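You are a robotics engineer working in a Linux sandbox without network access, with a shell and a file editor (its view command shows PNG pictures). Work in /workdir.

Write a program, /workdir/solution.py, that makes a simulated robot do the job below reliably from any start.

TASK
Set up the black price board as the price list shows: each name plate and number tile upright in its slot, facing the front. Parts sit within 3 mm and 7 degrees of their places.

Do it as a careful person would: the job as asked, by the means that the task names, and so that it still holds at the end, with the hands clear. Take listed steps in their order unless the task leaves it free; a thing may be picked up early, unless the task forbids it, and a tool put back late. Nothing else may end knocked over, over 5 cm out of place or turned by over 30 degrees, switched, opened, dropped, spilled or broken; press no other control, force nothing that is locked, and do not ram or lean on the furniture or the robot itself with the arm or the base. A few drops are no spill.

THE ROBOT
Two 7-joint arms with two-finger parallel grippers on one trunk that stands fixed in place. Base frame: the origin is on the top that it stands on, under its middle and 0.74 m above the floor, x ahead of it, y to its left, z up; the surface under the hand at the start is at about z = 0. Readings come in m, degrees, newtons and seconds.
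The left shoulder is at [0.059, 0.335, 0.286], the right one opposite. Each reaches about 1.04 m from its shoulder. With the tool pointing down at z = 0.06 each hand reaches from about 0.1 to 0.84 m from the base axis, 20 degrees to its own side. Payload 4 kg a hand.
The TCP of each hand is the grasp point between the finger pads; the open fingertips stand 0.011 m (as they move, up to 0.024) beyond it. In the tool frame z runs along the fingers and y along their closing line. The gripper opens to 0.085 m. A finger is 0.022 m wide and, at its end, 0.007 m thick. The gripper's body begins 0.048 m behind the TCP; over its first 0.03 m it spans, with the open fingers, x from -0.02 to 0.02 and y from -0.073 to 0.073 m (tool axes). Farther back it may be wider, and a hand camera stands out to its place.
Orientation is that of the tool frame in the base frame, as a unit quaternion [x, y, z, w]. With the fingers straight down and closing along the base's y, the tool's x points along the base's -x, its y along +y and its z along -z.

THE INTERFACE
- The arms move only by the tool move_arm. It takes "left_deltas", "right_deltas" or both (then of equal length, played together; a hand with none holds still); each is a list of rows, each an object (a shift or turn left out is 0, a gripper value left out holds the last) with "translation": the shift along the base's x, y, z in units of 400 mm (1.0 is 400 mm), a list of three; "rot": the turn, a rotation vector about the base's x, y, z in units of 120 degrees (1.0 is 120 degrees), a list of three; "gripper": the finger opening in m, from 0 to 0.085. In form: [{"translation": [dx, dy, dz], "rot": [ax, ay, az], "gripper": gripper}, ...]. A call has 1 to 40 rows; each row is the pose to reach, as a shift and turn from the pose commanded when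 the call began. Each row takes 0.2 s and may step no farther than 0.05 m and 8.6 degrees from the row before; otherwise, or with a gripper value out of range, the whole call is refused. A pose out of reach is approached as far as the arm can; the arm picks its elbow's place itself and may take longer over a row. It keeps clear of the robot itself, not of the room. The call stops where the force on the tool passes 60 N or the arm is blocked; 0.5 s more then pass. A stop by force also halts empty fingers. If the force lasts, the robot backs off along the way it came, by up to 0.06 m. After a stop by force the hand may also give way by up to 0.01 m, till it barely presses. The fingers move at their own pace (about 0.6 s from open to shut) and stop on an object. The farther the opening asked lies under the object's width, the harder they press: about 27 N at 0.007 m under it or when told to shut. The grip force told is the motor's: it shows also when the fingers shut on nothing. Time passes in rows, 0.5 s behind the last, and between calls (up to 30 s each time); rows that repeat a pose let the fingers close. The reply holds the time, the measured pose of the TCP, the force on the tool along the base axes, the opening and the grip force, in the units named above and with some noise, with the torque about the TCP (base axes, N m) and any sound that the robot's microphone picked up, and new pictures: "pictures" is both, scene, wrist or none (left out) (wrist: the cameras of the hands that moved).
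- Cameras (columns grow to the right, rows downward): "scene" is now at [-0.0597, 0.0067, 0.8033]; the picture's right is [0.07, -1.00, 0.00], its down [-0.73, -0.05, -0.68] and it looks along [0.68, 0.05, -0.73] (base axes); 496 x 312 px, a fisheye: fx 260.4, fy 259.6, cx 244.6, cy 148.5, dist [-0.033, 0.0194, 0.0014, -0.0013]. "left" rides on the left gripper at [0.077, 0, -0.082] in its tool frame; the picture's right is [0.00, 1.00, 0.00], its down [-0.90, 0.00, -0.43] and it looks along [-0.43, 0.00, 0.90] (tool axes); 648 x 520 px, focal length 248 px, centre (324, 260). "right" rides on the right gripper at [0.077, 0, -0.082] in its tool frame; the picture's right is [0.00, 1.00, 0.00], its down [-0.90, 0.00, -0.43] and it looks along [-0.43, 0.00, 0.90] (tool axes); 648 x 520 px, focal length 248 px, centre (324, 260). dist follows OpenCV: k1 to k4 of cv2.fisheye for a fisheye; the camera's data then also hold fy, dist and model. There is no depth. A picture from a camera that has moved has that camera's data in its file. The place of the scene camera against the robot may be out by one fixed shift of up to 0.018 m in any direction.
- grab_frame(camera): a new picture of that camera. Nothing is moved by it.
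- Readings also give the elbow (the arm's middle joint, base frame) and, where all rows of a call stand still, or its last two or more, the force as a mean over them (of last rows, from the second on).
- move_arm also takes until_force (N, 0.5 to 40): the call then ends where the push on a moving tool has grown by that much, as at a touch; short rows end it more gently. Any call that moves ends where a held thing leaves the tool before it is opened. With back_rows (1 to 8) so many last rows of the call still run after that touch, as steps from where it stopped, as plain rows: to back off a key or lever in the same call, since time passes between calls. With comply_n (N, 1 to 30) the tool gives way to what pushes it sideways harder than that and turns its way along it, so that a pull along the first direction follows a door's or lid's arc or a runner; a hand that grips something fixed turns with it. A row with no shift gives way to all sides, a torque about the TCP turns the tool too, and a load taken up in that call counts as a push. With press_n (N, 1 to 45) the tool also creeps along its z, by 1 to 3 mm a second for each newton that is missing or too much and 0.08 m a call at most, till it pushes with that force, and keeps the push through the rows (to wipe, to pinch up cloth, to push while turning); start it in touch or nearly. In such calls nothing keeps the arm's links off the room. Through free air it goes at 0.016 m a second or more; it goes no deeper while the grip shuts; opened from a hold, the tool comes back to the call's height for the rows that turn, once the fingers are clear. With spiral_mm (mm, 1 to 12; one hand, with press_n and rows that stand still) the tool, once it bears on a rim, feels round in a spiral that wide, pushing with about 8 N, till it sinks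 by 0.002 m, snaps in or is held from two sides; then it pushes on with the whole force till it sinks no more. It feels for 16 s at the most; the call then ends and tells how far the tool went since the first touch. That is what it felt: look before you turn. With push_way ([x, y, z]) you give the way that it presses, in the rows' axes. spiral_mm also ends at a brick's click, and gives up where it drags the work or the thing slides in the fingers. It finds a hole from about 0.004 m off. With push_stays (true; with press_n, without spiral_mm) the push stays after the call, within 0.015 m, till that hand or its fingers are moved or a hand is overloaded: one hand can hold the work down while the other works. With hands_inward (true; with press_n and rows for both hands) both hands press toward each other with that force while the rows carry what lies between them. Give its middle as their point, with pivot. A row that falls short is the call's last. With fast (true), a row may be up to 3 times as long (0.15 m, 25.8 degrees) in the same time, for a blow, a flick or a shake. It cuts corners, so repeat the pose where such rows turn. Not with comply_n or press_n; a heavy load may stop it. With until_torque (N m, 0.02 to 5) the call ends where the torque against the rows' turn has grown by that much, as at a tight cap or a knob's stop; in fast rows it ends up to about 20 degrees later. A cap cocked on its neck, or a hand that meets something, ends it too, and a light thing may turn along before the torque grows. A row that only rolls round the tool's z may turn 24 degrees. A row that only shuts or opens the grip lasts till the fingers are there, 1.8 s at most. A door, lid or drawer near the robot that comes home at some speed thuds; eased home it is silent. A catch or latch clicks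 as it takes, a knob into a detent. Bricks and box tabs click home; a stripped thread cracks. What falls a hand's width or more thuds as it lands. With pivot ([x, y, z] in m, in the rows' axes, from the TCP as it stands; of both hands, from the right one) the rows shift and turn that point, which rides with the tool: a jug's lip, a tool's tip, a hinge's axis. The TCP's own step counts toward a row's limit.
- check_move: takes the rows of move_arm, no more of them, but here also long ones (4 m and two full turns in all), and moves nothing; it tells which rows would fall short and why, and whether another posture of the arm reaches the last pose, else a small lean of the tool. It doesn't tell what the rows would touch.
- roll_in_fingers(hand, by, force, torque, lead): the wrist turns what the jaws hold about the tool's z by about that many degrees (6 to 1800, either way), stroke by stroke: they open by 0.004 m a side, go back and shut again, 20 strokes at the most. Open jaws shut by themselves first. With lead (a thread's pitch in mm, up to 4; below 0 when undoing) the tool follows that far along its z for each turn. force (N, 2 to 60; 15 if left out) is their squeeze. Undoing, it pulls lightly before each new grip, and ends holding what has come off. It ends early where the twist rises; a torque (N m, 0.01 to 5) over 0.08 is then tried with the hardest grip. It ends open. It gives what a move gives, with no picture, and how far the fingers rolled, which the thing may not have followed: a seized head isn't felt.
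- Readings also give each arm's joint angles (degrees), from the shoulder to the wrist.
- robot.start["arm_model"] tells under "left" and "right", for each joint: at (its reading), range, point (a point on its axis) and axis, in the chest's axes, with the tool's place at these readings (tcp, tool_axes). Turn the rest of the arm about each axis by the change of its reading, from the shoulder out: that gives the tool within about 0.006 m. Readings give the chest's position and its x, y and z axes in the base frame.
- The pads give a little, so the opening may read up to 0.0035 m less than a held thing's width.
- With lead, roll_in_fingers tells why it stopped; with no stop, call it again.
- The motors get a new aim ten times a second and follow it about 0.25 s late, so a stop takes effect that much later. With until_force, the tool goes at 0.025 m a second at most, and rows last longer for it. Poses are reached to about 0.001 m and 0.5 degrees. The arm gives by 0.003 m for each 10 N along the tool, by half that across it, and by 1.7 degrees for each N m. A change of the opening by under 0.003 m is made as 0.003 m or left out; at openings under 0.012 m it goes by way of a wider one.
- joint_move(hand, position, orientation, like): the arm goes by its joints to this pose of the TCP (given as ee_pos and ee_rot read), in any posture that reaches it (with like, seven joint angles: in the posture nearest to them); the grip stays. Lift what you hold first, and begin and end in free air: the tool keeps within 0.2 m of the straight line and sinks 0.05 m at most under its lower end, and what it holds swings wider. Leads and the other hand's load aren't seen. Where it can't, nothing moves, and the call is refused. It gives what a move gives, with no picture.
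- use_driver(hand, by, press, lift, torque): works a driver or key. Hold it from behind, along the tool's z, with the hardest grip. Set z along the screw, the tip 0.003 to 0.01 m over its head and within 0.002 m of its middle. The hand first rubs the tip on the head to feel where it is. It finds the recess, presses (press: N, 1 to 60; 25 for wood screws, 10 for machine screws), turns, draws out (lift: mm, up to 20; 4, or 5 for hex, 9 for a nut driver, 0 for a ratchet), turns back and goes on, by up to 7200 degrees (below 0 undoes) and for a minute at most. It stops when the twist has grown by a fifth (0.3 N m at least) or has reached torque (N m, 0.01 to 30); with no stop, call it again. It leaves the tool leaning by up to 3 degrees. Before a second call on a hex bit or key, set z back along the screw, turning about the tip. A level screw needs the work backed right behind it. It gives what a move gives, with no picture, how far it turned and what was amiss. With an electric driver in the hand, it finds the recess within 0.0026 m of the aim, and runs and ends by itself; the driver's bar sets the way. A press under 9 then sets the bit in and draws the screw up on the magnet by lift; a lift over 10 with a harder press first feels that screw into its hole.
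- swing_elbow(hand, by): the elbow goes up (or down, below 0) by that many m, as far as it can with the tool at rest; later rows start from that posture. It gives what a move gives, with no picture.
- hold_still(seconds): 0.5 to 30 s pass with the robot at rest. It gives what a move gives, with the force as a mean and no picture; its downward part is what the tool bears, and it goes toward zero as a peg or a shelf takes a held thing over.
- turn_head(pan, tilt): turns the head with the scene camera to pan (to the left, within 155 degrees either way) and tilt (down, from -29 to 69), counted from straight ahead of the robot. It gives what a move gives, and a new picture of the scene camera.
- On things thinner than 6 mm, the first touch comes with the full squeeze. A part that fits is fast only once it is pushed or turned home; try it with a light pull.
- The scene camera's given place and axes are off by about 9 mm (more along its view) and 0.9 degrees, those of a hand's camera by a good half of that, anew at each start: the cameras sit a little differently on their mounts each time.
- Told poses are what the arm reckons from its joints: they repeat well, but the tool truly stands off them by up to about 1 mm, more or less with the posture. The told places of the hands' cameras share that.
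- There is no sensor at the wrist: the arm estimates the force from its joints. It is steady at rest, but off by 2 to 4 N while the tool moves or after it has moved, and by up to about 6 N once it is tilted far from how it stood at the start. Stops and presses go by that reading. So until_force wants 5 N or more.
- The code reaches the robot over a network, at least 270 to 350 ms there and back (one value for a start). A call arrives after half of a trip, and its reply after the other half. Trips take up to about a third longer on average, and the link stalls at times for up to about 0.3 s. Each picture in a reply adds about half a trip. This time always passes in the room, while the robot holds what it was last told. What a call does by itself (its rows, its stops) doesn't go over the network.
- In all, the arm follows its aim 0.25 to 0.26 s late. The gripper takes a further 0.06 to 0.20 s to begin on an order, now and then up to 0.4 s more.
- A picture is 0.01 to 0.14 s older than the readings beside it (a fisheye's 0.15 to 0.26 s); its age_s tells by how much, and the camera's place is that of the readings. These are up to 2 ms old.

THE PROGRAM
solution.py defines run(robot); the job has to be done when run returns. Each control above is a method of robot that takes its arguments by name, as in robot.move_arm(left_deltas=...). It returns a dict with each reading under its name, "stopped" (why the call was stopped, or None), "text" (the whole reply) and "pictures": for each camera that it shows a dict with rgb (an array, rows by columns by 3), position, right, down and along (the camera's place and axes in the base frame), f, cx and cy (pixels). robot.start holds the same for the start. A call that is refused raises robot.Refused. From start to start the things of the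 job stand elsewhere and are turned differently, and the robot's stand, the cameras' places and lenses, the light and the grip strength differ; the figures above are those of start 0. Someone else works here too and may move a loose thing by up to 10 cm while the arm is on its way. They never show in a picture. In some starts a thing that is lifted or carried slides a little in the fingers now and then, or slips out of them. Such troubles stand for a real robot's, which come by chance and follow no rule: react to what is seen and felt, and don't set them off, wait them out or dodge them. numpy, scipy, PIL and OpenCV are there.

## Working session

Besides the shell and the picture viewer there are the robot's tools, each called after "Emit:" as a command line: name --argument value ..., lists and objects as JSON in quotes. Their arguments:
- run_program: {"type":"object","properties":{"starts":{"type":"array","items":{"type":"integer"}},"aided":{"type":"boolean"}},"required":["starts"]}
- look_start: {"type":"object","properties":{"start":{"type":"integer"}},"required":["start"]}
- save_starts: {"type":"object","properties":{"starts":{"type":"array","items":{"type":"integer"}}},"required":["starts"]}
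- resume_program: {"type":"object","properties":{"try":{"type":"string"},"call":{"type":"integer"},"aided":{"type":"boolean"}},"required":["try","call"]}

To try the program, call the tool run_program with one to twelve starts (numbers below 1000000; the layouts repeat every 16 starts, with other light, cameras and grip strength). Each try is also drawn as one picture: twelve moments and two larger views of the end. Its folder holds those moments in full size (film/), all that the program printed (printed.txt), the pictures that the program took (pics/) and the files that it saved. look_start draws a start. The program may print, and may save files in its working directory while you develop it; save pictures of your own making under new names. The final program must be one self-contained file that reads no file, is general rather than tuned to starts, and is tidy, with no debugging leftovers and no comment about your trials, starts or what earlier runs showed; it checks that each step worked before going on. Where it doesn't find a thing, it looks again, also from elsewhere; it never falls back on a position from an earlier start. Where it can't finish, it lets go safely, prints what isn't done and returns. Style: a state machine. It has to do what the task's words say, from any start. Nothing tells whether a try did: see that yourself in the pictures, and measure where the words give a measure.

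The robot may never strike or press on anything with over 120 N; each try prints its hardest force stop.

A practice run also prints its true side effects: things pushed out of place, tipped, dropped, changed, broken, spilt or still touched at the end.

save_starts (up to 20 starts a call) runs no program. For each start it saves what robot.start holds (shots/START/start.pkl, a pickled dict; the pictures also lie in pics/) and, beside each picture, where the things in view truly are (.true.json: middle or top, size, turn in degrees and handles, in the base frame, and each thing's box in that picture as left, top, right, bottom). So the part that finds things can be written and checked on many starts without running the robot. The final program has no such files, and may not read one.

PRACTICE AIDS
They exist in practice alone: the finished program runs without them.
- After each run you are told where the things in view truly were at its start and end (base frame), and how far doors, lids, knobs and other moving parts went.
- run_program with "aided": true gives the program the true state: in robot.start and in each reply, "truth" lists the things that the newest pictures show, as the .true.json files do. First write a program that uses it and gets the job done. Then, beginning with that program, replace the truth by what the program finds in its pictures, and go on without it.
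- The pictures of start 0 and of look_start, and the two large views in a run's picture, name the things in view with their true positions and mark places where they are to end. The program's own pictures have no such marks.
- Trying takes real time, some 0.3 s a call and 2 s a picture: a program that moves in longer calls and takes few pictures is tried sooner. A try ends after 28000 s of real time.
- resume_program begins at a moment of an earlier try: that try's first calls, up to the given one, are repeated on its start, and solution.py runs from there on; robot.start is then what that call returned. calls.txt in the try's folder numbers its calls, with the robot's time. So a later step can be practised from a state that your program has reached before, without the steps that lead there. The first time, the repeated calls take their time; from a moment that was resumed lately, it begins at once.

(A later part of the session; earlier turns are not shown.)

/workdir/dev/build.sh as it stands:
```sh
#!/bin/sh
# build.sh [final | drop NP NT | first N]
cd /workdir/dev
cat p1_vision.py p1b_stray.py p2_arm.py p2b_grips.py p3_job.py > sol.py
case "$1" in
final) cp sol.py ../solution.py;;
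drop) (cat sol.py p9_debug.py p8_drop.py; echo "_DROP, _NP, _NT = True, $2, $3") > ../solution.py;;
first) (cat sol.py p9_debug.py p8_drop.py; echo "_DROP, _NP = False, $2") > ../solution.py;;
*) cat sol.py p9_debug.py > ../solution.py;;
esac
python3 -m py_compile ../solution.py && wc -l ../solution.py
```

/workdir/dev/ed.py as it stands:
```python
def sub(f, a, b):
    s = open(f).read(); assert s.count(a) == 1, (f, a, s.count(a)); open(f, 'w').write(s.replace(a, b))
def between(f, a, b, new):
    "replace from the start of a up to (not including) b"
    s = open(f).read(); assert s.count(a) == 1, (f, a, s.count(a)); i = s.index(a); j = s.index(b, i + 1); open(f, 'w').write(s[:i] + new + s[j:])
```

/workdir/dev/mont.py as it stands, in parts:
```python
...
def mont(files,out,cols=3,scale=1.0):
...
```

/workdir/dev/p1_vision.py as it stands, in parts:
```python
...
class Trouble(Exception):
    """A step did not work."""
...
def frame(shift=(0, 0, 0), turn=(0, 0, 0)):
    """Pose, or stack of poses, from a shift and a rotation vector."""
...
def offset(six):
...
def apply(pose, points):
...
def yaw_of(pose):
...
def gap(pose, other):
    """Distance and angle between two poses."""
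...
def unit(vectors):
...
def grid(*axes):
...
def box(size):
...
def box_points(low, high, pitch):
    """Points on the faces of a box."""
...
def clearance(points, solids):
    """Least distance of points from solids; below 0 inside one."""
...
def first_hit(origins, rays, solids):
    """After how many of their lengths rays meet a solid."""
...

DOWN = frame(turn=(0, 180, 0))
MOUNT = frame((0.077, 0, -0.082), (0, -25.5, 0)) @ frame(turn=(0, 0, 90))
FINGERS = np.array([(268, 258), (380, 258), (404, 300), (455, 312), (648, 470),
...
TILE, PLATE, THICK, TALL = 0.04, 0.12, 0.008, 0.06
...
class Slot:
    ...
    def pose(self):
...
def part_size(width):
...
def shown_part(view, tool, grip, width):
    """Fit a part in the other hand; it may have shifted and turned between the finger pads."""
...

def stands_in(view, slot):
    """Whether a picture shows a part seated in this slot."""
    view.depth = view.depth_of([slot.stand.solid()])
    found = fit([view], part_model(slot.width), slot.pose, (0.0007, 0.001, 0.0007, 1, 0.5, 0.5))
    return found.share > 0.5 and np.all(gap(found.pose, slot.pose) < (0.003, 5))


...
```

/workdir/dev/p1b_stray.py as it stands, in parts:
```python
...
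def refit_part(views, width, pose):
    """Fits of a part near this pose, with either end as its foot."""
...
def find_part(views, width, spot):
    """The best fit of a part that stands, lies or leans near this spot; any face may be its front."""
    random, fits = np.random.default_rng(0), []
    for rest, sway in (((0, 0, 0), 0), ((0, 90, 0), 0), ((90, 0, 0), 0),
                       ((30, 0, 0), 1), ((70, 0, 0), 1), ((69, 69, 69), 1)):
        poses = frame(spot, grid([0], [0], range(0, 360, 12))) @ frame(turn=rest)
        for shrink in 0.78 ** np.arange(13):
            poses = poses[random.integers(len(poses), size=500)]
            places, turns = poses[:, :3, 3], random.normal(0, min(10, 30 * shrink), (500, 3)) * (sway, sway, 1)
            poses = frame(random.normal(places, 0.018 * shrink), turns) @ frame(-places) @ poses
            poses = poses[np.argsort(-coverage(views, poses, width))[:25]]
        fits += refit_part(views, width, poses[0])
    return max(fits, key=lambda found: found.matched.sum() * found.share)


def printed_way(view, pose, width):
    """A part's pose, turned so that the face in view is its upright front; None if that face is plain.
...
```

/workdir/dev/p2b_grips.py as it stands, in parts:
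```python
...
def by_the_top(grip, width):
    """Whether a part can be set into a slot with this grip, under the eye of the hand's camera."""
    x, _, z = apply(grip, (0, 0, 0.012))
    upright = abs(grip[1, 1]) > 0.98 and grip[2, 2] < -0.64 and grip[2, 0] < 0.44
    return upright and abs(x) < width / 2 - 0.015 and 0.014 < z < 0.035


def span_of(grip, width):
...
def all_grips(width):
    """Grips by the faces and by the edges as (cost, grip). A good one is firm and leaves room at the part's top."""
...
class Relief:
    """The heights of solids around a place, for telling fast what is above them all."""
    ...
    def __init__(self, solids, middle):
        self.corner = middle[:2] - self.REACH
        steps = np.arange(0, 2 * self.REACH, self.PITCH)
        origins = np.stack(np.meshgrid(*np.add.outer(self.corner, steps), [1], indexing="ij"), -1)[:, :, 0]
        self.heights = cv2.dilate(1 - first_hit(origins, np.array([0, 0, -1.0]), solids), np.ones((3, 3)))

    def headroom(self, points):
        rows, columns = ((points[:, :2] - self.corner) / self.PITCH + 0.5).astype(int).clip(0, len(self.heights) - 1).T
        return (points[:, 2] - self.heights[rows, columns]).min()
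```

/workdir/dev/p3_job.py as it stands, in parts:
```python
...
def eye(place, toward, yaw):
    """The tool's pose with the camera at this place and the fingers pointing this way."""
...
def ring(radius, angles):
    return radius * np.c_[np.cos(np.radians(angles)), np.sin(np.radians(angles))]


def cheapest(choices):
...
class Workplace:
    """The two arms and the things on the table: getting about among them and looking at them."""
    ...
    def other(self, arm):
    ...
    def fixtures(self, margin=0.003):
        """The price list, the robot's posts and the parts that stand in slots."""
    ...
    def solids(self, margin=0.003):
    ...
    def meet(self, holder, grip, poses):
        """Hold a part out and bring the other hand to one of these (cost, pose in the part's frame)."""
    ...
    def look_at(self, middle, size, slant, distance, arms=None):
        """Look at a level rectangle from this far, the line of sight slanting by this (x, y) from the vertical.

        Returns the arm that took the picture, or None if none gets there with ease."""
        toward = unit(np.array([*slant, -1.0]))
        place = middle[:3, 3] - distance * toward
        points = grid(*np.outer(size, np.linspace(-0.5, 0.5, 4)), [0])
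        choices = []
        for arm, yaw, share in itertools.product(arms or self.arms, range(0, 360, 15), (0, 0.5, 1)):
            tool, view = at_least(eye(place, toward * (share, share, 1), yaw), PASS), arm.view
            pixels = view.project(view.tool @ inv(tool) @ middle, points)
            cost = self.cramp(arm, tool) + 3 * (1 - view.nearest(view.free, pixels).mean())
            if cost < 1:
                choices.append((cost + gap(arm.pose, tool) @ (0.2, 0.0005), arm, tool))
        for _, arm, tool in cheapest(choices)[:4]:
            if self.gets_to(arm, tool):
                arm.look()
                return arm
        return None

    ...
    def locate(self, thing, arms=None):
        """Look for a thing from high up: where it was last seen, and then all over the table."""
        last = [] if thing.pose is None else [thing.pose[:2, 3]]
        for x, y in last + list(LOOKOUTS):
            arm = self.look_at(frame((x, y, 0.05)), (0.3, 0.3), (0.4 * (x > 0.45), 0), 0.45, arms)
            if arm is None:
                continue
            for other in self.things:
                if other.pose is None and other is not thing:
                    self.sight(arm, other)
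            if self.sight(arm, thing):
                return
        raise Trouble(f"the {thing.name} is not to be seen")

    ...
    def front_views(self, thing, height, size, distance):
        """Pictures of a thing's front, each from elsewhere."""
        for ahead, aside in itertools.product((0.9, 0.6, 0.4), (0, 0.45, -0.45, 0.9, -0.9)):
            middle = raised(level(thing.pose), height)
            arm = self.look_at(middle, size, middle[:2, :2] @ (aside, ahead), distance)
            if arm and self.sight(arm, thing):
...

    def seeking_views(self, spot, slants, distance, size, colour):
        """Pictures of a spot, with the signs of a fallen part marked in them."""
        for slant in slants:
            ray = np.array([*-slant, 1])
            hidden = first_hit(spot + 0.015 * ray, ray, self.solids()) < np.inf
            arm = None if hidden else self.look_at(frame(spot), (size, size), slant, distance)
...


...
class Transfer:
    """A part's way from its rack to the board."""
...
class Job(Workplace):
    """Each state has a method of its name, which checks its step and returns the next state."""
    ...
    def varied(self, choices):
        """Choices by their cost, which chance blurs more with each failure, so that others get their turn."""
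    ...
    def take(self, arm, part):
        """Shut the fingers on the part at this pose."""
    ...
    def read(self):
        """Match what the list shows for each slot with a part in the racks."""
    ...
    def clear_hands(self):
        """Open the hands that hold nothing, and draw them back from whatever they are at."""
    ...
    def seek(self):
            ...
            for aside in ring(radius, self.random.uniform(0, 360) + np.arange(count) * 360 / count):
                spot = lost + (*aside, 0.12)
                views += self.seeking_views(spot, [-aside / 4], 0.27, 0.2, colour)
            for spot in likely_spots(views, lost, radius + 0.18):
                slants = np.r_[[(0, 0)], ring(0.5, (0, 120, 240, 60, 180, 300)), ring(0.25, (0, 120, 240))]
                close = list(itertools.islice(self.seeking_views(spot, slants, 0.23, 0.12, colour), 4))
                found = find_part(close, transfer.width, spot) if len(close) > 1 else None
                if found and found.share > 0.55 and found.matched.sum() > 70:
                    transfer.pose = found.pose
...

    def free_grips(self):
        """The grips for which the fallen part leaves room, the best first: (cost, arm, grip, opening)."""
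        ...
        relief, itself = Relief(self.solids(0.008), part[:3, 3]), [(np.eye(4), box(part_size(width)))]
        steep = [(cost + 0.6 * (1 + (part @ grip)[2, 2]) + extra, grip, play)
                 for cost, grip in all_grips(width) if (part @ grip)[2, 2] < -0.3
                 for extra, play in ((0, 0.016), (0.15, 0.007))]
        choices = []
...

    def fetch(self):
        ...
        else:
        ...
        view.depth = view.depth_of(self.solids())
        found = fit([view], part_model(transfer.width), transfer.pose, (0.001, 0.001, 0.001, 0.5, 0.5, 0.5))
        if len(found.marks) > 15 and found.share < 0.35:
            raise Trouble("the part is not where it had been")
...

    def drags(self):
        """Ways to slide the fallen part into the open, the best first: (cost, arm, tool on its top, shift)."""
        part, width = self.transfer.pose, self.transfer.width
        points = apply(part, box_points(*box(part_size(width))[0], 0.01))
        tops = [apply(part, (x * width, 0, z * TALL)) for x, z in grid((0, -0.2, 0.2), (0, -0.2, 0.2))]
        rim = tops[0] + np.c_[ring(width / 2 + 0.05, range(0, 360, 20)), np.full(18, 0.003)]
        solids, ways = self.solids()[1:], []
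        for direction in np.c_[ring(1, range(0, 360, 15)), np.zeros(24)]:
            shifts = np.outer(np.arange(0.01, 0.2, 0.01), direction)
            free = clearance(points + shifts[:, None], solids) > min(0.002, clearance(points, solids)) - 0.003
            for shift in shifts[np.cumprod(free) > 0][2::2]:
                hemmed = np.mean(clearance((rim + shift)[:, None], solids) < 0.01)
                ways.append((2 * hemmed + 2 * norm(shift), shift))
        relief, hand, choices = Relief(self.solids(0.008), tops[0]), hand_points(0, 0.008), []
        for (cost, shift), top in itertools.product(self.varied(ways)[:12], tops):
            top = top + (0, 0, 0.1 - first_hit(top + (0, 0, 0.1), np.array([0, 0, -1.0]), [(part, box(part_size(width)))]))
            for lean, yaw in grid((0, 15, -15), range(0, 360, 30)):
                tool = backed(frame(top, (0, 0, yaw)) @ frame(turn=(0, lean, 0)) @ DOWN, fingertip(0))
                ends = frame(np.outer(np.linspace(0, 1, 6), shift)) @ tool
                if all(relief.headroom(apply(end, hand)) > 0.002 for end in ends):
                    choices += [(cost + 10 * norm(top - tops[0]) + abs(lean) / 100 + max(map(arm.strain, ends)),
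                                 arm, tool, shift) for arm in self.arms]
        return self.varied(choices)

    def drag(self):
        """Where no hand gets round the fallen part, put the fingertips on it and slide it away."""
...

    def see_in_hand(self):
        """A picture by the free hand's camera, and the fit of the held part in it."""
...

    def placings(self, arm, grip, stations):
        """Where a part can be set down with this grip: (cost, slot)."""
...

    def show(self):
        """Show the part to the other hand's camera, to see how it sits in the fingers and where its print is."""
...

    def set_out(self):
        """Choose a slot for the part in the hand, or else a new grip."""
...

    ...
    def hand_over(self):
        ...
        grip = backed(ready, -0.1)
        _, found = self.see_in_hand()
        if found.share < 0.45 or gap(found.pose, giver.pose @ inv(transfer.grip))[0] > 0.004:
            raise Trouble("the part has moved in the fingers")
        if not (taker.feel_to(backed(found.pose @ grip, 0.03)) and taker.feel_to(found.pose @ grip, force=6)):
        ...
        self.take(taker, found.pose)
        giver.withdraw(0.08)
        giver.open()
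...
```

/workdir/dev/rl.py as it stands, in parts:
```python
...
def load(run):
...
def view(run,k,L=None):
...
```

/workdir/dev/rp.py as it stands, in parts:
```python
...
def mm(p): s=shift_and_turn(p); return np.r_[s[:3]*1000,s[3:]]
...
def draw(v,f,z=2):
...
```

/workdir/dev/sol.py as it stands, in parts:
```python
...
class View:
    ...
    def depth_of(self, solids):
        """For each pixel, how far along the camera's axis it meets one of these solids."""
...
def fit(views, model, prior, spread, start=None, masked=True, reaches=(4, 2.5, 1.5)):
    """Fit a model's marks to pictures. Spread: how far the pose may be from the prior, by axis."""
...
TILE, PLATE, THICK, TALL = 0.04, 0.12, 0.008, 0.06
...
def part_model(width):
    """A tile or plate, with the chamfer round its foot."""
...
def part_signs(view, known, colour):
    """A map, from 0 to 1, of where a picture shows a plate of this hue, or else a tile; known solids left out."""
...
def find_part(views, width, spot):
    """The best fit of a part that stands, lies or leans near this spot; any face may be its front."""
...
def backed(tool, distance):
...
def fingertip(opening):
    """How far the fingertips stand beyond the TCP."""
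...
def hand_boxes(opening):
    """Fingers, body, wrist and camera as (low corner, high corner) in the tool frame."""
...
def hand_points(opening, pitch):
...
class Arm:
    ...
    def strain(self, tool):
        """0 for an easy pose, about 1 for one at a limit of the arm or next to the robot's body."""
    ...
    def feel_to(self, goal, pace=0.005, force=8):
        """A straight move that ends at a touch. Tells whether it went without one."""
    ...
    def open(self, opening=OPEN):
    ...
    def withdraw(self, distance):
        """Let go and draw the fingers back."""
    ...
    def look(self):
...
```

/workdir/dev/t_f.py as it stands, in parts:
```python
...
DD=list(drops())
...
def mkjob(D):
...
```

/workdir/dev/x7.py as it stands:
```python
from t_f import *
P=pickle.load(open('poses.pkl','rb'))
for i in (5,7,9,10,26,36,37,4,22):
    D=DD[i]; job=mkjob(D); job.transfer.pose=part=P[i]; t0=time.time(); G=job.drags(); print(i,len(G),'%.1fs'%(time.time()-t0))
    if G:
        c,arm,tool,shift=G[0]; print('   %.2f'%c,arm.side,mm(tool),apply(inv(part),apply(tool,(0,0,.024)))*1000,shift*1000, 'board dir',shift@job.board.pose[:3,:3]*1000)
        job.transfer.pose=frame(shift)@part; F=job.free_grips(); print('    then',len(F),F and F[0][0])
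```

```bash
cd /workdir/runs; f=024_start6/debug.txt; n=$(grep -n "not felt" $f | head -1 | cut -d: -f1); sed -n "$((n-10)),$((n+3))p" $f | cut -c1-260; cd ../dev; cat > t_find.py <<'E'
from rl import *
class R: start=pickle.load(open("/workdir/shots/0/start.pkl","rb"))
Workplace.in_reach=lambda s,arm,*t: all(arm.strain(x)<2.5 for x in t)
def job_at(e):
    job=Job(R)
    for th,p in zip(job.things,e['poses']): th.pose=p
    for s,f in zip(job.slots,e['filled']): s.filled=f
    job.arms[0].reading.update(e['readings'])
    for a,(s,o) in zip(job.arms,e['arms']): a.span,a.opening=s,o
    if e['goal'] is not None:
        job.transfer=t=Transfer(None,job.slots[e['goal']]); t.grip=e['grip']; t.pose=e['lost']; t.arm=job.arms[e['side']=='right']; job.wanted[t.goal]=e['want']
    return job
def views_of(run,e,job):
    V=[]
    for k in e['ks']:
        v,r=view(run,k); v.k=k; v.depth=v.depth_of(job.solids()); v.signs=part_signs(v,job.fixtures(),e['want'] if job.transfer.width==PLATE else None); v.truth=r.get('truth',[]); V.append(v)
    return V
def events(run,kind): return [e for e in load(run)[0]['events'] if e['kind']==kind]
if __name__=='__main__':
    run,k=sys.argv[1],int(sys.argv[2]); e=[e for e in events(run,'find') if k in e['ks']][0]; job=job_at(e); V=views_of(run,e,job); w=job.transfer.width
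    f=find_part(V,w,e['spot']); print(mm(f.pose),f.share,f.matched.sum()); ims=[]
    for v in V:
        g=fit([v],part_model(w),f.pose,[1e-6]*3+[1e-4]*3,reaches=(1.5,)); ims.append(draw(v,g,1))
    mont(ims+[np.uint8(np.dstack([v.signs]*3)*255) for v in V],'m.png',4,.62)
E
python3 t_find.py 024_start5 43
```

```text
  #186 t=571.9 move right 1 [0.2384, -0.4418, 0.1956] w 0.024 F [-2.4, 2.3, 0.7] j [ -63    6    2  132  -25   61 -129]  
  #187 t=579.5 join right 0 [0.2003, -0.6403, 0.3602] w 0.024 F [0.1, 2.6, 0.0] j [-66   4   0  93   0  84   1]  
  #188 check ['left'] every row is in reach
  #189 t=585.6 join left 0 [0.1897, 0.1586, 0.2948] w 0.024 F [-1.3, -0.3, 0.7] j [ 51 -10  -2 118   1  74 -71]  
  #190 t=590.4 join left 0 [0.179, -0.3227, 0.2297] w 0.024 F [-2.0, 0.3, 0.9] j [ 79  56  -2  30   2  94 -50]  
  #191 t=592.2 move left 3 [0.1793, -0.3226, 0.2301] w 0.0 F [-2.0, 0.2, 1.0] j [ 79  56  -2  30   2  94 -50]  
  #192 t=593.6 move left 36 [0.1793, -0.3224, 0.2218] w 0.0 F [-3.2, -0.4, 1.7] j [ 79  56  -2  32   2  92 -50]  
      err [ -0.2    0.07 169.76] [-0.  -0.   0.2]
  #193 t=594.6 move left 39 [0.1793, -0.3224, 0.2219] w 0.0 F [-3.0, -0.5, 1.6] j [ 79  56  -2  32   2  92 -50]  
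      err [ -0.2    0.07 199.86] [-0.  -0.   0.2]
TROUBLE DRAG Trouble('the part was not felt where it had been seen')
SEEK #193 t=594.6 cpu=58 
  #194 t=598.3 move left 14 [0.1794, -0.3224, 0.2919] w 0.0 F [-1.9, 0.5, 0.3] j [ 79  62  -2   5   2 112 -50]  
      err [0.1 0.  0. ] [ 0.  0. -0.]
[328.88   7.33 103.61  -3.19  -3.27  91.84] 0.5770491803278689 176
```

View /workdir/dev/m.png

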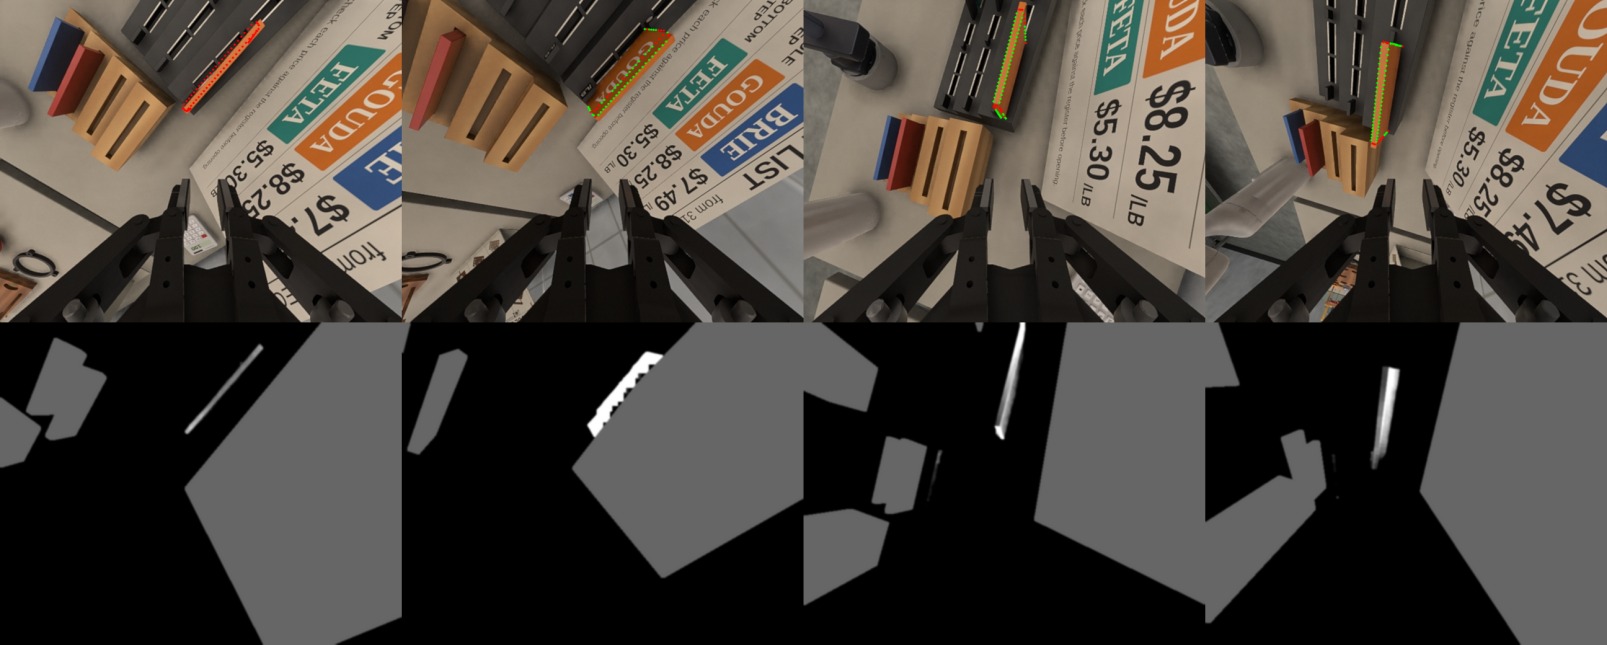

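```bash
cd /workdir/dev; python3 - <<'E'
from ed import *
f='p3_job.py'
between(f,'    def drags(self):','    def drag(self):','''    def drags(self):
        """Ways to slide the fallen part into the open, the best first: (cost, arm, tool on its top, shift)."""
        part, width = self.transfer.pose, self.transfer.width
        itself, middle, solids = box(part_size(width)), part[:3, 3], self.solids()[1:]
        points, rim = apply(part, box_points(*itself[0], 0.01)), middle + ring(width / 2 + 0.05, range(0, 360, 20))
        ways = []
        for direction in ring(1, yaw_of(part) + np.arange(0, 360, 15)):
            shifts = np.outer(np.arange(0.01, 0.2, 0.01), direction)
            free = clearance(points + shifts[:, None], solids) > min(0.002, clearance(points, solids)) - 0.003
            ways += [(2 * np.mean(clearance((rim + shift)[:, None], solids) < 0.01) + 2 * norm(shift), shift)
                     for shift in shifts[np.cumprod(free) > 0][2::2]]
        relief, hand, touches = Relief(self.solids(0.008), middle), hand_points(0, 0.008), []
        for x, z, aside, lean, yaw in grid(*2 * [(0, -0.2, 0.2)], (0, -0.01, 0.01), (0, 15, -15), range(0, 360, 30)):
            top = apply(part, (x * width, 0, z * TALL)) + UP
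            top -= UP * first_hit(top, -UP, [(part, itself)])
            tool = frame(top, UP * (yaw_of(part) + yaw)) @ frame((aside, 0, 0), (0, lean, 0)) @ backed(DOWN, fingertip(0))
            if relief.headroom(apply(tool, hand)) > 0.002:
                touches += [(np.hypot(x, z) + 30 * abs(aside) + abs(lean) / 100 + arm.strain(tool), arm, tool)
                            for arm in self.arms]
        return self.varied((cost + extra + arm.strain(frame(shift) @ tool), arm, tool, shift)
                           for cost, shift in cheapest(ways)[:30] for extra, arm, tool in cheapest(touches)[:60]
                           if all(relief.headroom(apply(tool, hand) + shift * share) > 0.002
                                  for share in np.linspace(1, 0.2, 5)))

''')
sub(f,'''    return radius * np.c_[np.cos(np.radians(angles)), np.sin(np.radians(angles))]''','''    """Points on a level circle."""
    return radius * np.c_[np.cos(np.radians(angles)), np.sin(np.radians(angles)), np.zeros(len(angles))]''')
sub(f,'''                spot = lost + (*aside, 0.12)
                views += self.seeking_views(spot, [-aside / 4], 0.27, 0.2, colour)''','''                views += self.seeking_views(lost + aside + 0.12 * UP, [-aside / 4], 0.27, 0.2, colour)''')
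sub(f,'''                slants = np.r_[[(0, 0)], ring(0.5, (0, 120, 240, 60, 180, 300)), ring(0.25, (0, 120, 240))]''','''                slants = np.r_[ring(0, [0]), ring(0.5, (0, 120, 240, 60, 180, 300)), ring(0.25, (0, 120, 240))]''')
sub(f,'''            ray = np.array([*-slant, 1])
            hidden = first_hit(spot + 0.015 * ray, ray, self.solids()) < np.inf''','''            hidden = first_hit(spot + 0.015 * (UP - slant), UP - slant, self.solids()) < np.inf''')
sub(f,'''the line of sight slanting by this (x, y) from the vertical.''','''the line of sight slanting by this level vector.''')
sub(f,'toward = unit(np.array([*slant, -1.0]))','toward = unit(slant - UP)')
sub(f,'(0.4 * (x > 0.45), 0), 0.45, arms)','(0.4 * (x > 0.45), 0, 0), 0.45, arms)')
sub(f,'middle[:2, :2] @ (aside, ahead), distance)','middle[:3, :3] @ (aside, ahead, 0), distance)')
sub('p1_vision.py','''DOWN = frame(turn=(0, 180, 0))
''','''UP = np.array([0, 0, 1.0])
DOWN = frame(turn=(0, 180, 0))  # a tool that points down
''')
sub('p2b_grips.py','first_hit(origins, np.array([0, 0, -1.0]), solids)','first_hit(origins, -UP, solids)')
sub('p2b_grips.py','abs(x) < width / 2 - 0.015','abs(x) < width / 2 - 0.0105')
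sub(f,'''        steep = [(cost + 0.6 * (1 + (part @ grip)[2, 2]) + extra, grip, play)
''','''        steep = [(cost + 0.6 * (1 + (part @ grip)[2, 2]) + extra
                  - 0.2 * any(by_the_top(turned @ grip, width) for turned in (np.eye(4), DOWN)), grip, play)
''')
between(f,'    def see_in_hand(self):','    def placings(','''    def look_at_other_hand(self, arm):
        holder, view = self.other(arm), arm.look()
        view.depth = view.depth_of([(holder.pose, hand_boxes(holder.span))])
        return view

''')
between(f,'    def show(self):','    def set_out(self):','''    def viewpoints(self, side):
        """Poses, in the held part's frame, from which the free hand sees its front (0) or back (180): (cost, pose)."""
        transfer, face = self.transfer, frame(turn=(0, 0, side)) @ frame(turn=(90, 0, 0))
        hand, outline = [(transfer.grip, hand_boxes(transfer.arm.span))], self.other(transfer.arm).outline
        points = apply(face, grid(np.linspace(-0.4, 0.4, 5) * transfer.width, np.linspace(-0.02, 0.02, 5), [0.004]))
        choices = []
        for slant, roll in itertools.product(np.r_[ring(0.6, range(0, 360, 60)), ring(1.3, range(0, 360, 45))],
                                             range(0, 360, 90)):
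            tool = face @ eye(0.17 * unit(UP - slant), slant - UP, roll)
            hidden = np.mean(first_hit(points, (tool @ MOUNT)[:3, 3] - points, hand) < 1)
            if clearance(apply(tool, outline), hand) > 0.03:
                choices.append((3 * hidden + norm(slant), tool))
        return self.varied(choices)[:10]

    def show(self):
        """Show the part to the other hand's camera, to see how it sits in the fingers and where its print is."""
        transfer = self.transfer
        holder = transfer.arm
        self.clear_hands()
        for side in (0, 180):
            self.meet(holder, transfer.grip, self.viewpoints(side))
            view = self.look_at_other_hand(self.other(holder))
            found = shown_part(view, holder.pose, transfer.grip, transfer.width)
            if found.share < 0.45:
                continue
            transfer.grip = inv(found.pose) @ holder.pose
            upright = printed_way(view, found.pose, transfer.width)
            if upright is not None:
                found = shown_part(view, holder.pose, inv(upright) @ holder.pose, transfer.width)
                transfer.grip, transfer.checked = inv(found.pose) @ holder.pose, True
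                return self.set_out()
        raise Trouble("the print on the part does not show")

''')
sub(f,'''        _, found = self.see_in_hand()
        if found.share < 0.45 or gap(found.pose, giver.pose @ inv(transfer.grip))[0] > 0.004:
''','''        found = recheck(self.look_at_other_hand(taker), transfer.width, giver.pose @ inv(transfer.grip))
        if found.share < 0.45:
''')
sub(f,'''        found = fit([view], part_model(transfer.width), transfer.pose, (0.001, 0.001, 0.001, 0.5, 0.5, 0.5))
''','''        found = recheck(view, transfer.width, transfer.pose)
''')
sub('p1_vision.py','''def stands_in(view, slot):''','''def recheck(view, width, pose):
    """Fit a part whose pose is known closely."""
    return fit([view], part_model(width), pose, (0.0007, 0.0007, 0.0007, 0.5, 0.5, 0.5))


def stands_in(view, slot):''')
sub('p1b_stray.py','''    return max(fits, key=lambda found: found.matched.sum() * found.share)
''','''    for _ in range(16):
        fits = [max(fits, key=lambda found: found.matched.sum() * found.share)]
        fits += refit_part(views, width, fits[0].pose @ offset(random.normal(0, (0.007, 0.003, 0.007, 3, 3, 3))))
    return max(fits, key=lambda found: found.matched.sum() * found.share)
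''')
E
./build.sh drop 2 2; cat > t_find2.py <<'E'
from t_find import *
import time
for run in sys.argv[1:]:
    for e in events(run,'find'):
        if e['ks'][0]>60 and run=='024_start0' and e['ks'][0]<105: continue
        job=job_at(e); V=views_of(run,e,job); w=job.transfer.width; t0=time.time(); f=find_part(V,w,e['spot'])
        T=[t for v in V for t in v.truth if t['size'][0]<.13]; t=min(T,key=lambda t:norm(t['centre']-f.pose[:3,3]))
        print(run,e['ks'][0],t['name'],'old %.1f new %.1f share %.2f n %d'%(1000*norm(t['centre']-e['found'][:3,3]),1000*norm(t['centre']-f.pose[:3,3]),f.share,f.matched.sum()),'%.1fs'%(time.time()-t0),flush=True)
E
python3 t_find2.py 024_start5 024_start6 > /tmp/a.txt & python3 t_find2.py 024_start0; wait; cat /tmp/a.txt
```

```text
1940 ../solution.py
024_start0 21 gouda name plate old 0.9 new 0.6 share 0.88 n 393 5.1s
024_start0 36 brie name plate old 0.7 new 0.7 share 0.79 n 243 4.8s
024_start0 43 brie name plate old 0.4 new 0.4 share 0.90 n 335 5.0s
024_start0 50 brie name plate old 0.8 new 0.8 share 0.86 n 237 4.6s
024_start0 57 brie name plate old 0.4 new 0.4 share 0.83 n 227 4.6s
024_start0 108 number two tile old 0.3 new 0.3 share 0.91 n 182 3.2s
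024_start0 123 number five tile old 1.0 new 1.0 share 0.95 n 197 3.3s
024_start5 23 feta name plate old 4.1 new 0.9 share 0.76 n 360 5.4s
024_start5 39 gouda name plate old 43.1 new 43.1 share 0.53 n 141 4.4s
024_start5 43 gouda name plate old 10.4 new 1.6 share 0.88 n 327 4.9s
024_start5 65 number three tile old 0.7 new 0.7 share 0.86 n 168 3.3s
024_start5 79 number two tile old 0.9 new 0.9 share 0.72 n 185 3.4s
024_start5 86 number two tile old 1.0 new 1.0 share 0.71 n 166 3.3s
024_start6 22 brie name plate old 0.6 new 0.6 share 0.87 n 393 5.2s
024_start6 29 brie name plate old 0.3 new 0.3 share 0.83 n 379 5.3s
024_start6 44 feta name plate old 0.7 new 0.7 share 0.90 n 323 5.0s
024_start6 52 feta name plate old 0.9 new 1.0 share 0.85 n 388 5.3s
024_start6 58 feta name plate old 1.1 new 1.1 share 0.78 n 369 5.4s
024_start6 77 number two tile old 0.8 new 0.8 share 0.91 n 175 3.3s
024_start6 91 number zero tile old 0.5 new 0.5 share 0.93 n 199 3.3s
```

```bash
cd /workdir/dev; cat > x8.py <<'E'
from t_find import *
import time
for run in ('024_start0','024_start5','024_start6'):
    for e in events(run,'shown'):
        if e['state']!='HAND_OVER': continue
        job=job_at(e); t=job.transfer; v,r=view(run,e['k']); v.depth=v.depth_of([(e['tool'],hand_boxes(t.arm.span))])
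        guess=e['tool']@inv(e['grip']); f=recheck(v,t.width,guess); T=min([x for x in r['truth'] if x['size'][0]<.13],key=lambda x:norm(x['centre']-guess[:3,3]))
        wrong=[recheck(v,t.width,guess@un(d)).share for d in ((6,0,0,0,0,0),(0,5,0,0,0,0),(0,0,-8,0,0,0),(0,0,0,0,0,12))]
        print(run,e['k'],t.width,'share %.2f'%f.share,len(f.marks),'before',apply(inv(guess),T['centre'])*1000,'after',apply(inv(f.pose),T['centre'])*1000,np.array(wrong))
e=[e for e in events('024_start5','shown') if e['k']==91][0]; job=job_at(e)
for side in (0,180): print(side,[(round(c,2)) for c,_ in job.viewpoints(side)])
e=events('024_start0','drags')[0]; job=job_at(e); t0=time.time(); G=job.drags(); print(len(G),time.time()-t0)
for c,arm,tool,shift in G[:3]: print('   %.2f'%c,arm.side,mm(tool),apply(inv(e['lost']),apply(tool,(0,0,.024)))*1000,shift*1000)
if G:
  job.transfer.pose=frame(G[0][3])@e['lost']; F=job.free_grips(); print('    then',len(F),F and F[0][0])
E
python3 x8.py & python3 x7.py > /tmp/a.txt; wait; cat /tmp/a.txt
```

```text
024_start0 27 0.12 share 0.77 36 before [1.16 0.98 0.74] after [ 1.45 -0.05  0.69] [0.84 0.4  0.75 0.24]
024_start0 129 0.04 share 0.87 68 before [-0.87 -0.99 -0.3 ] after [-0.27  0.42  0.03] [0.33 0.62 0.89 0.39]
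024_start0 131 0.04 share 0.81 64 before [ 1.41 -0.11  0.61] after [ 0.24 -0.13  0.96] [0.76 0.66 0.79 0.34]
024_start0 133 0.04 share 0.89 61 before [-0.23 -1.14 -0.18] after [ 0.46 -0.34 -0.17] [0.75 0.39 0.78 0.36]
024_start0 135 0.04 share 0.76 76 before [ 0.47 -0.95 -0.34] after [0.29 0.88 0.21] [0.72 0.44 0.62 0.54]
024_start0 137 0.04 share 0.85 38 before [0.97 0.19 0.74] after [0.74 0.63 0.66] [0.62 0.55 0.74 0.46]
024_start0 139 0.04 share 0.66 38 before [1.05 0.37 0.14] after [ 0.52  2.4  -0.22] [0.55 0.29 0.56 0.65]
024_start5 30 0.12 share 0.85 51 before [ 0.19 -0.91  1.75] after [-0.29 -0.93  1.68] [0.75 0.39 0.87 0.09]
024_start5 50 0.12 share 0.69 104 before [ 3.9  -0.36 -3.59] after [ 4.2   1.04 -3.23] [0.68 0.31 0.82 0.33]
024_start5 52 0.12 share 0.86 83 before [-2.33 -0.44 -0.12] after [-1.2   0.96 -0.43] [0.76 0.63 0.7  0.24]
024_start5 54 0.12 share 0.94 60 before [ 0.95 -0.8  -1.22] after [ 0.47  0.1  -1.29] [0.85 0.65 0.9  0.25]
024_start5 56 0.12 share 0.91 44 before [ 1.86 -0.11  1.75] after [1.19 0.11 1.59] [0.78 0.71 0.87 0.21]
024_start6 35 0.12 share 0.89 34 before [-0.04 -0.2   0.08] after [0.41 0.26 0.08] [0.51 0.46 0.82 0.26]
024_start6 66 0.12 share 0.24 46 before [-0.24 -4.07  0.88] after [-0.09 -3.86  0.93] [0.34 0.33 0.27 0.55]
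024_start6 68 0.12 share 0.75 49 before [0.98 0.97 0.14] after [ 0.09  0.47 -0.41] [0.61 0.5  0.57 0.2 ]
024_start6 98 0.04 share 0.95 58 before [0.3  1.26 1.24] after [1.9 1.3 1.4] [0.64 0.61 0.93 0.63]
024_start6 100 0.04 share 0.95 53 before [ 0.81 -0.64  0.98] after [ 0.33 -0.54  1.17] [0.76 0.54 0.92 0.42]
024_start6 102 0.04 share 0.80 48 before [1.76 0.14 0.93] after [ 0.78  0.08 -0.02] [0.82 0.2  0.67 0.42]
024_start6 104 0.04 share 0.86 40 before [ 0.85 -0.41  1.52] after [0.53 0.63 1.14] [0.78 0.64 0.81 0.25]
024_start6 106 0.04 share 0.90 45 before [ 0.24 -0.86  0.27] after [ 0.38  0.71 -0.11] [0.66 0.45 0.59 0.42]
0 [np.float64(0.6), np.float64(0.6), np.float64(0.6), np.float64(0.6), np.float64(0.6), np.float64(0.6), np.float64(0.6), np.float64(0.6), np.float64(0.6), np.float64(0.6)]
180 [np.float64(1.3), np.float64(2.38), np.float64(2.38), np.float64(2.38), np.float64(2.38), np.float64(2.5), np.float64(2.5), np.float64(2.5), np.float64(2.5), np.float64(4.3)]
1338 1.655029058456421
   1.73 right [ 447.53 -127.87   83.85 -179.98    2.65    0.  ] [-0.12 -9.86 29.78] [ -1.47 -49.98   0.  ]
   1.73 left [ 447.53 -127.87   83.85 -179.98    2.65    0.  ] [-0.12 -9.86 29.78] [ -1.47 -49.98   0.  ]
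   1.80 left [ 447.53 -127.87   83.85 -179.98    2.65    0.  ] [-0.12 -9.86 29.78] [ -0.88 -29.99   0.  ]
    then 0 []
5 590 1.1s
   1.27 right [ 423.27 -280.07   31.56 -178.24   25.13    0.  ] [-0.03  3.73 -0.18] [  -3.48 -189.97    0.  ] board dir [189.8    8.73  -0.39]
    then 48 1.0818124325625
7 1399 2.0s
   0.17 left [ 330.71  -73.09  121.41 -138.34  115.17    0.  ] [ 0.02  3.74 -0.9 ] [-5.44 29.5   0.  ] board dir [-29.98  -1.13   0.04]
    then 192 0.9333064681358161
9 1424 2.0s
   0.06 left [ 348.34  -12.    122.32 -147.13  103.69    0.  ] [ 0.03  3.74 -0.92] [-29.9   -2.43   0.  ] board dir [ -1.9  -29.94  -0.11]
    then 256 0.778521543798893
10 26 0.6s
   2.29 right [ 473.5  -266.47   31.69  -54.37  171.59    0.  ] [-8.    3.73 -0.09] [  2.7  -29.88   0.  ] board dir [29.96 -1.63 -0.05]
    then 0 []
26 214 0.7s
   0.42 left [412.12 394.83  31.73 179.83   7.85  -0.  ] [-0.    3.73 12.  ] [46.49 99.69  0.  ] board dir [-98.4   49.16  -0.02]
    then 296 0.45454545454545453
36 1564 1.6s
   0.22 right [342.77  95.47 100.62 121.19 133.09  -0.  ] [-3.75  3.81 -0.01] [-89.71 -63.66   0.  ] board dir [ 55.3  -95.09   0.27]
    then 556 0.40277380433068494
37 1768 1.7s
   0.10 left [415.38 582.35  30.59 177.14  31.97  -0.  ] [ 0.1   3.73 -0.27] [31.83 38.56  0.  ] board dir [-35.53  35.18  -0.11]
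    then 276 0.692219014698491
4 1681 1.6s
   0.10 left [ 341.79   74.72   32.37 -172.56   51.23    0.  ] [-0.13  3.73 -0.12] [44.58 22.64  0.  ] board dir [-25.46  43.03   0.06]
    then 208 0.4846341011428895
22 1143 1.3s
   0.70 left [430.46   0.67  31.57 -47.37 173.66   0.  ] [0.05 3.73 0.14] [-66.01 112.     0.  ] board dir [-121.69  -45.73    0.02]
    then 204 0.5253935369115509
```

```bash
cd /workdir/dev; cat > x9.py <<'E'
from t_f import *
for i,D in list(enumerate(DD))[int(sys.argv[1])::2]:
    job=mkjob(D); c=np.array(D['true']['centre'])
    V=[view(D['run'],k)[0] for k in D['ks']]
    for v in V: v.depth=v.depth_of(job.solids()); v.signs=part_signs(v,job.fixtures(),D['want'] if D['width']>.1 else None)
    f=find_part(V,D['width'],c+(0,0,.01)); print(i,D['name'],len(V),'d %.1f share %.2f n %d'%(1000*norm(f.pose[:3,3]-c),f.share,f.matched.sum()),flush=True)
E
python3 x9.py 0 > /tmp/a.txt & python3 x9.py 1 > /tmp/b.txt; wait; sort -k7 -n /tmp/a.txt /tmp/b.txt | paste - - -
```

```text
3 five 4 d 49.4 share 0.30 n 81	29 two 4 d 14.3 share 0.45 n 93	26 zero 4 d 34.4 share 0.46 n 64
17 five 4 d 10.1 share 0.53 n 133	38 seven 4 d 76.6 share 0.57 n 47	12 eight 4 d 19.9 share 0.59 n 44
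15 gouda 4 d 0.4 share 0.64 n 272	22 nine 4 d 0.7 share 0.69 n 190	36 five 4 d 0.4 share 0.69 n 163
37 four 4 d 8.0 share 0.69 n 44	16 brie 3 d 0.8 share 0.73 n 169	21 feta 3 d 0.6 share 0.73 n 224
20 zero 4 d 0.5 share 0.76 n 173	4 eight 4 d 0.9 share 0.76 n 142	11 feta 4 d 0.6 share 0.78 n 300
18 two 4 d 0.8 share 0.78 n 165	33 eight 4 d 0.9 share 0.78 n 191	7 gouda 4 d 1.8 share 0.78 n 319
6 five 4 d 0.6 share 0.80 n 211	23 brie 2 d 8.6 share 0.82 n 61	35 feta 2 d 1.3 share 0.82 n 169
14 two 3 d 2.9 share 0.84 n 188	13 seven 4 d 2.6 share 0.85 n 256	9 brie 4 d 0.5 share 0.86 n 412
10 zero 3 d 2.8 share 0.87 n 55	28 four 4 d 2.5 share 0.89 n 119	5 brie 4 d 1.1 share 0.89 n 344
19 five 4 d 0.3 share 0.90 n 188	2 three 4 d 0.5 share 0.90 n 204	27 eight 4 d 0.7 share 0.90 n 207
31 gouda 4 d 0.3 share 0.90 n 346	34 two 4 d 0.6 share 0.90 n 209	8 three 3 d 2.6 share 0.90 n 154
1 gouda 4 d 0.8 share 0.91 n 347	32 five 4 d 0.9 share 0.91 n 194	24 feta 4 d 1.2 share 0.93 n 273
30 five 4 d 1.1 share 0.93 n 199	0 feta 4 d 1.0 share 0.96 n 352	25 gouda 4 d 0.9 share 0.96 n 349
```

```bash
cd /workdir/dev; python3 - <<'E'
from ed import *
f='p3_job.py'
between(f,'    def drags(self):','    def drag(self):','''    def slides(self, relief):
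        """Level shifts that take the fallen part to where more grips are free: (cost, shift)."""
        part, width, solids = self.transfer.pose, self.transfer.width, self.solids()[1:]
        points = apply(part, box_points(*box(part_size(width))[0], 0.01))
        shifts = ring(1, yaw_of(part) + np.arange(0, 360, 15))[:, None] * np.arange(0.01, 0.2, 0.01)[:, None]
        free = clearance(points + shifts[:, :, None], solids) > min(0.002, clearance(points, solids)) - 0.003
        shifts = shifts[np.cumprod(free, axis=1) > 0]
        hands = [apply(part @ grip, hand_points(span_of(grip, width) + 0.016, 0.03))
                 for _, grip in all_grips(width)[::3] if (part @ grip)[2, 2] < -0.7]
        grips = sum(relief.headroom(hand + shifts[:, None]) > 0.001 for hand in hands)
        return cheapest(zip(2 * norm(shifts, axis=1) - 0.2 * np.log(0.1 + grips), shifts))

    def drags(self):
        """Ways to slide the fallen part with the fingertips, the best first: (cost, arm, tool on its top, shift)."""
        part, width = self.transfer.pose, self.transfer.width
        relief, hand, touches = Relief(self.solids(0.008), part[:3, 3]), hand_points(0, 0.008), []
        for x, z, aside, lean, yaw in grid(*2 * [(0, -0.2, 0.2)], (0, -0.01, 0.01), (0, 15, -15), range(0, 360, 30)):
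            top = apply(part, (x * width, 0, z * TALL)) + UP
            top -= UP * first_hit(top, -UP, [(part, box(part_size(width)))])
            tips = frame(top, UP * (yaw_of(part) + yaw)) @ frame((aside, 0, 0), (0, lean, 0)) @ DOWN
            tool, cost = backed(tips, fingertip(0)), np.hypot(x, z) + 30 * abs(aside) + abs(lean) / 100
            if relief.headroom(apply(tool, hand)) > 0.002:
                touches += [(cost + arm.strain(tool), arm, tool) for arm in self.arms]
        shares = np.linspace(0.1, 1, 10)[:, None, None]
        return self.varied((cost + extra + arm.strain(frame(shift) @ tool), arm, tool, shift)
                           for cost, shift in self.slides(relief)[:30] for extra, arm, tool in cheapest(touches)[:60]
                           if relief.headroom(apply(tool, hand) + shift * shares).min() > 0.002)

''')
between('p2b_grips.py','    def headroom(self, points):','\0' ,'') if False else None
s=open('p2b_grips.py').read(); i=s.index('    def headroom(self, points):')
open('p2b_grips.py','w').write(s[:i]+'''    def headroom(self, points):
        """How far the lowest of some points, or of each stack of them, is above the solids."""
        cells = ((points[..., :2] - self.corner) / self.PITCH + 0.5).astype(int).clip(0, len(self.heights) - 1)
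        return (points[..., 2] - self.heights[cells[..., 0], cells[..., 1]]).min(-1)
''')
between(f,'''        found = recheck(self.look_at_other_hand(taker)''','''        giver.withdraw(0.08)''','''        part = giver.pose @ inv(transfer.grip)
        if recheck(self.look_at_other_hand(taker), transfer.width, part).share < 0.45:
            raise Trouble("the part has moved in the fingers")
        if not (taker.feel_to(backed(part @ grip, 0.03)) and taker.feel_to(part @ grip, force=6)):
            raise Trouble("the hands met before the part was reached")
        self.take(taker, part)
''')
sub(f,'found.share > 0.55 and found.matched.sum() > 70','found.share > 0.6 and found.matched.sum() > 70')
E
./build.sh drop 2 2; sed -i '3,10d' x8.py; head -5 x8.py | cut -c1-100; python3 x8.py & python3 x7.py > /tmp/a.txt; wait; cat /tmp/a.txt
```

```text
1945 ../solution.py
from t_find import *
import time
for side in (0,180): print(side,[(round(c,2)) for c,_ in job.viewpoints(side)])
e=events('024_start0','drags')[0]; job=job_at(e); t0=time.time(); G=job.drags(); print(len(G),time.t
for c,arm,tool,shift in G[:3]: print('   %.2f'%c,arm.side,mm(tool),apply(inv(e['lost']),apply(tool,(
5 1200 2.3s
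   0.17 right [ 423.27 -280.07   31.56 -178.24   25.13    0.  ] [-0.03  3.73 -0.18] [  -2.93 -159.97    0.  ] board dir [159.83   7.35  -0.33]
    then 32 1.0818124325625
7 486 3.0s
   -1.00 left [ 330.71  -73.09  121.41 -163.43   75.44    0.  ] [ 0.02  3.74 -0.9 ] [38.05 32.44  0.  ] board dir [-26.62  42.33   0.19]
    then 210 0.35762606992434837
9 1718 3.1s
   -1.05 left [ 348.34  -12.    122.32 -147.13  103.69    0.  ] [ 0.03  3.74 -0.92] [19.93  1.62  0.  ] board dir [ 1.27 19.96  0.07]
    then 508 0.3583143825737674
10 76 1.8s
   2.55 right [ 469.66 -266.81   30.88    7.43 -164.84    0.98] [-18.07   3.75  -0.09] [-31.02  84.48   0.  ] board dir [-88.07 -18.53   0.07]
    then 82 1.1062904855579145
26 158 1.3s
   -0.45 left [412.12 394.83  31.73 179.83   7.85  -0.  ] [-0.    3.73 12.  ] [ 24.31 137.87   0.  ] board dir [-137.17   28.02   -0.12]
    then 332 0.45454545454545453
36 1735 2.4s
   -0.96 right [342.77  95.47 100.62 121.19 133.09  -0.  ] [-3.75  3.81 -0.01] [-37.5  -13.92   0.  ] board dir [ 10.48 -38.6    0.1 ]
    then 500 0.5883118618299934
37 1795 3.1s
   -0.62 left [415.38 582.35  30.59 177.14  31.97  -0.  ] [ 0.1   3.73 -0.27] [46.84 17.48  0.  ] board dir [-13.18  48.23  -0.13]
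    then 260 0.692219014698491
4 1708 2.5s
   -0.74 left [ 341.79   74.72   32.37 -172.56   51.23    0.  ] [-0.13  3.73 -0.12] [53.49 27.17  0.  ] board dir [-30.55  51.64   0.07]
    then 276 0.4846341011428895
22 1359 2.4s
   -0.51 left [ 430.46    0.67   31.57 -127.85  126.71    0.  ] [0.05 3.73 0.14] [-26.11  14.77   0.  ] board dir [-19.04 -23.18  -0.01]
    then 170 0.5319581275209618Traceback (most recent call last):
  File "/workdir/dev/x8.py", line 3, in <module>
    for side in (0,180): print(side,[(round(c,2)) for c,_ in job.viewpoints(side)])
                                                             ^^^
NameError: name 'job' is not defined. Did you mean: 'Job'?
```

```bash
cd /workdir/dev; sed -i '3d' x8.py; python3 x8.py
```

```text
1110 2.3174266815185547
   -0.42 left [ 447.53 -127.87   83.85    2.65  179.98   -0.  ] [-0.12 -9.86 29.78] [39.98 -1.18  0.  ]
   -0.41 left [ 447.53 -127.87   83.85    2.65  179.98   -0.  ] [-0.12 -9.86 29.78] [ 42.55 -26.26   0.  ]
   -0.38 left [ 447.53 -127.87   83.85    2.65  179.98   -0.  ] [-0.12 -9.86 29.78] [ 41.16 -43.65   0.  ]
    then 226 -0.07602162304619164
```

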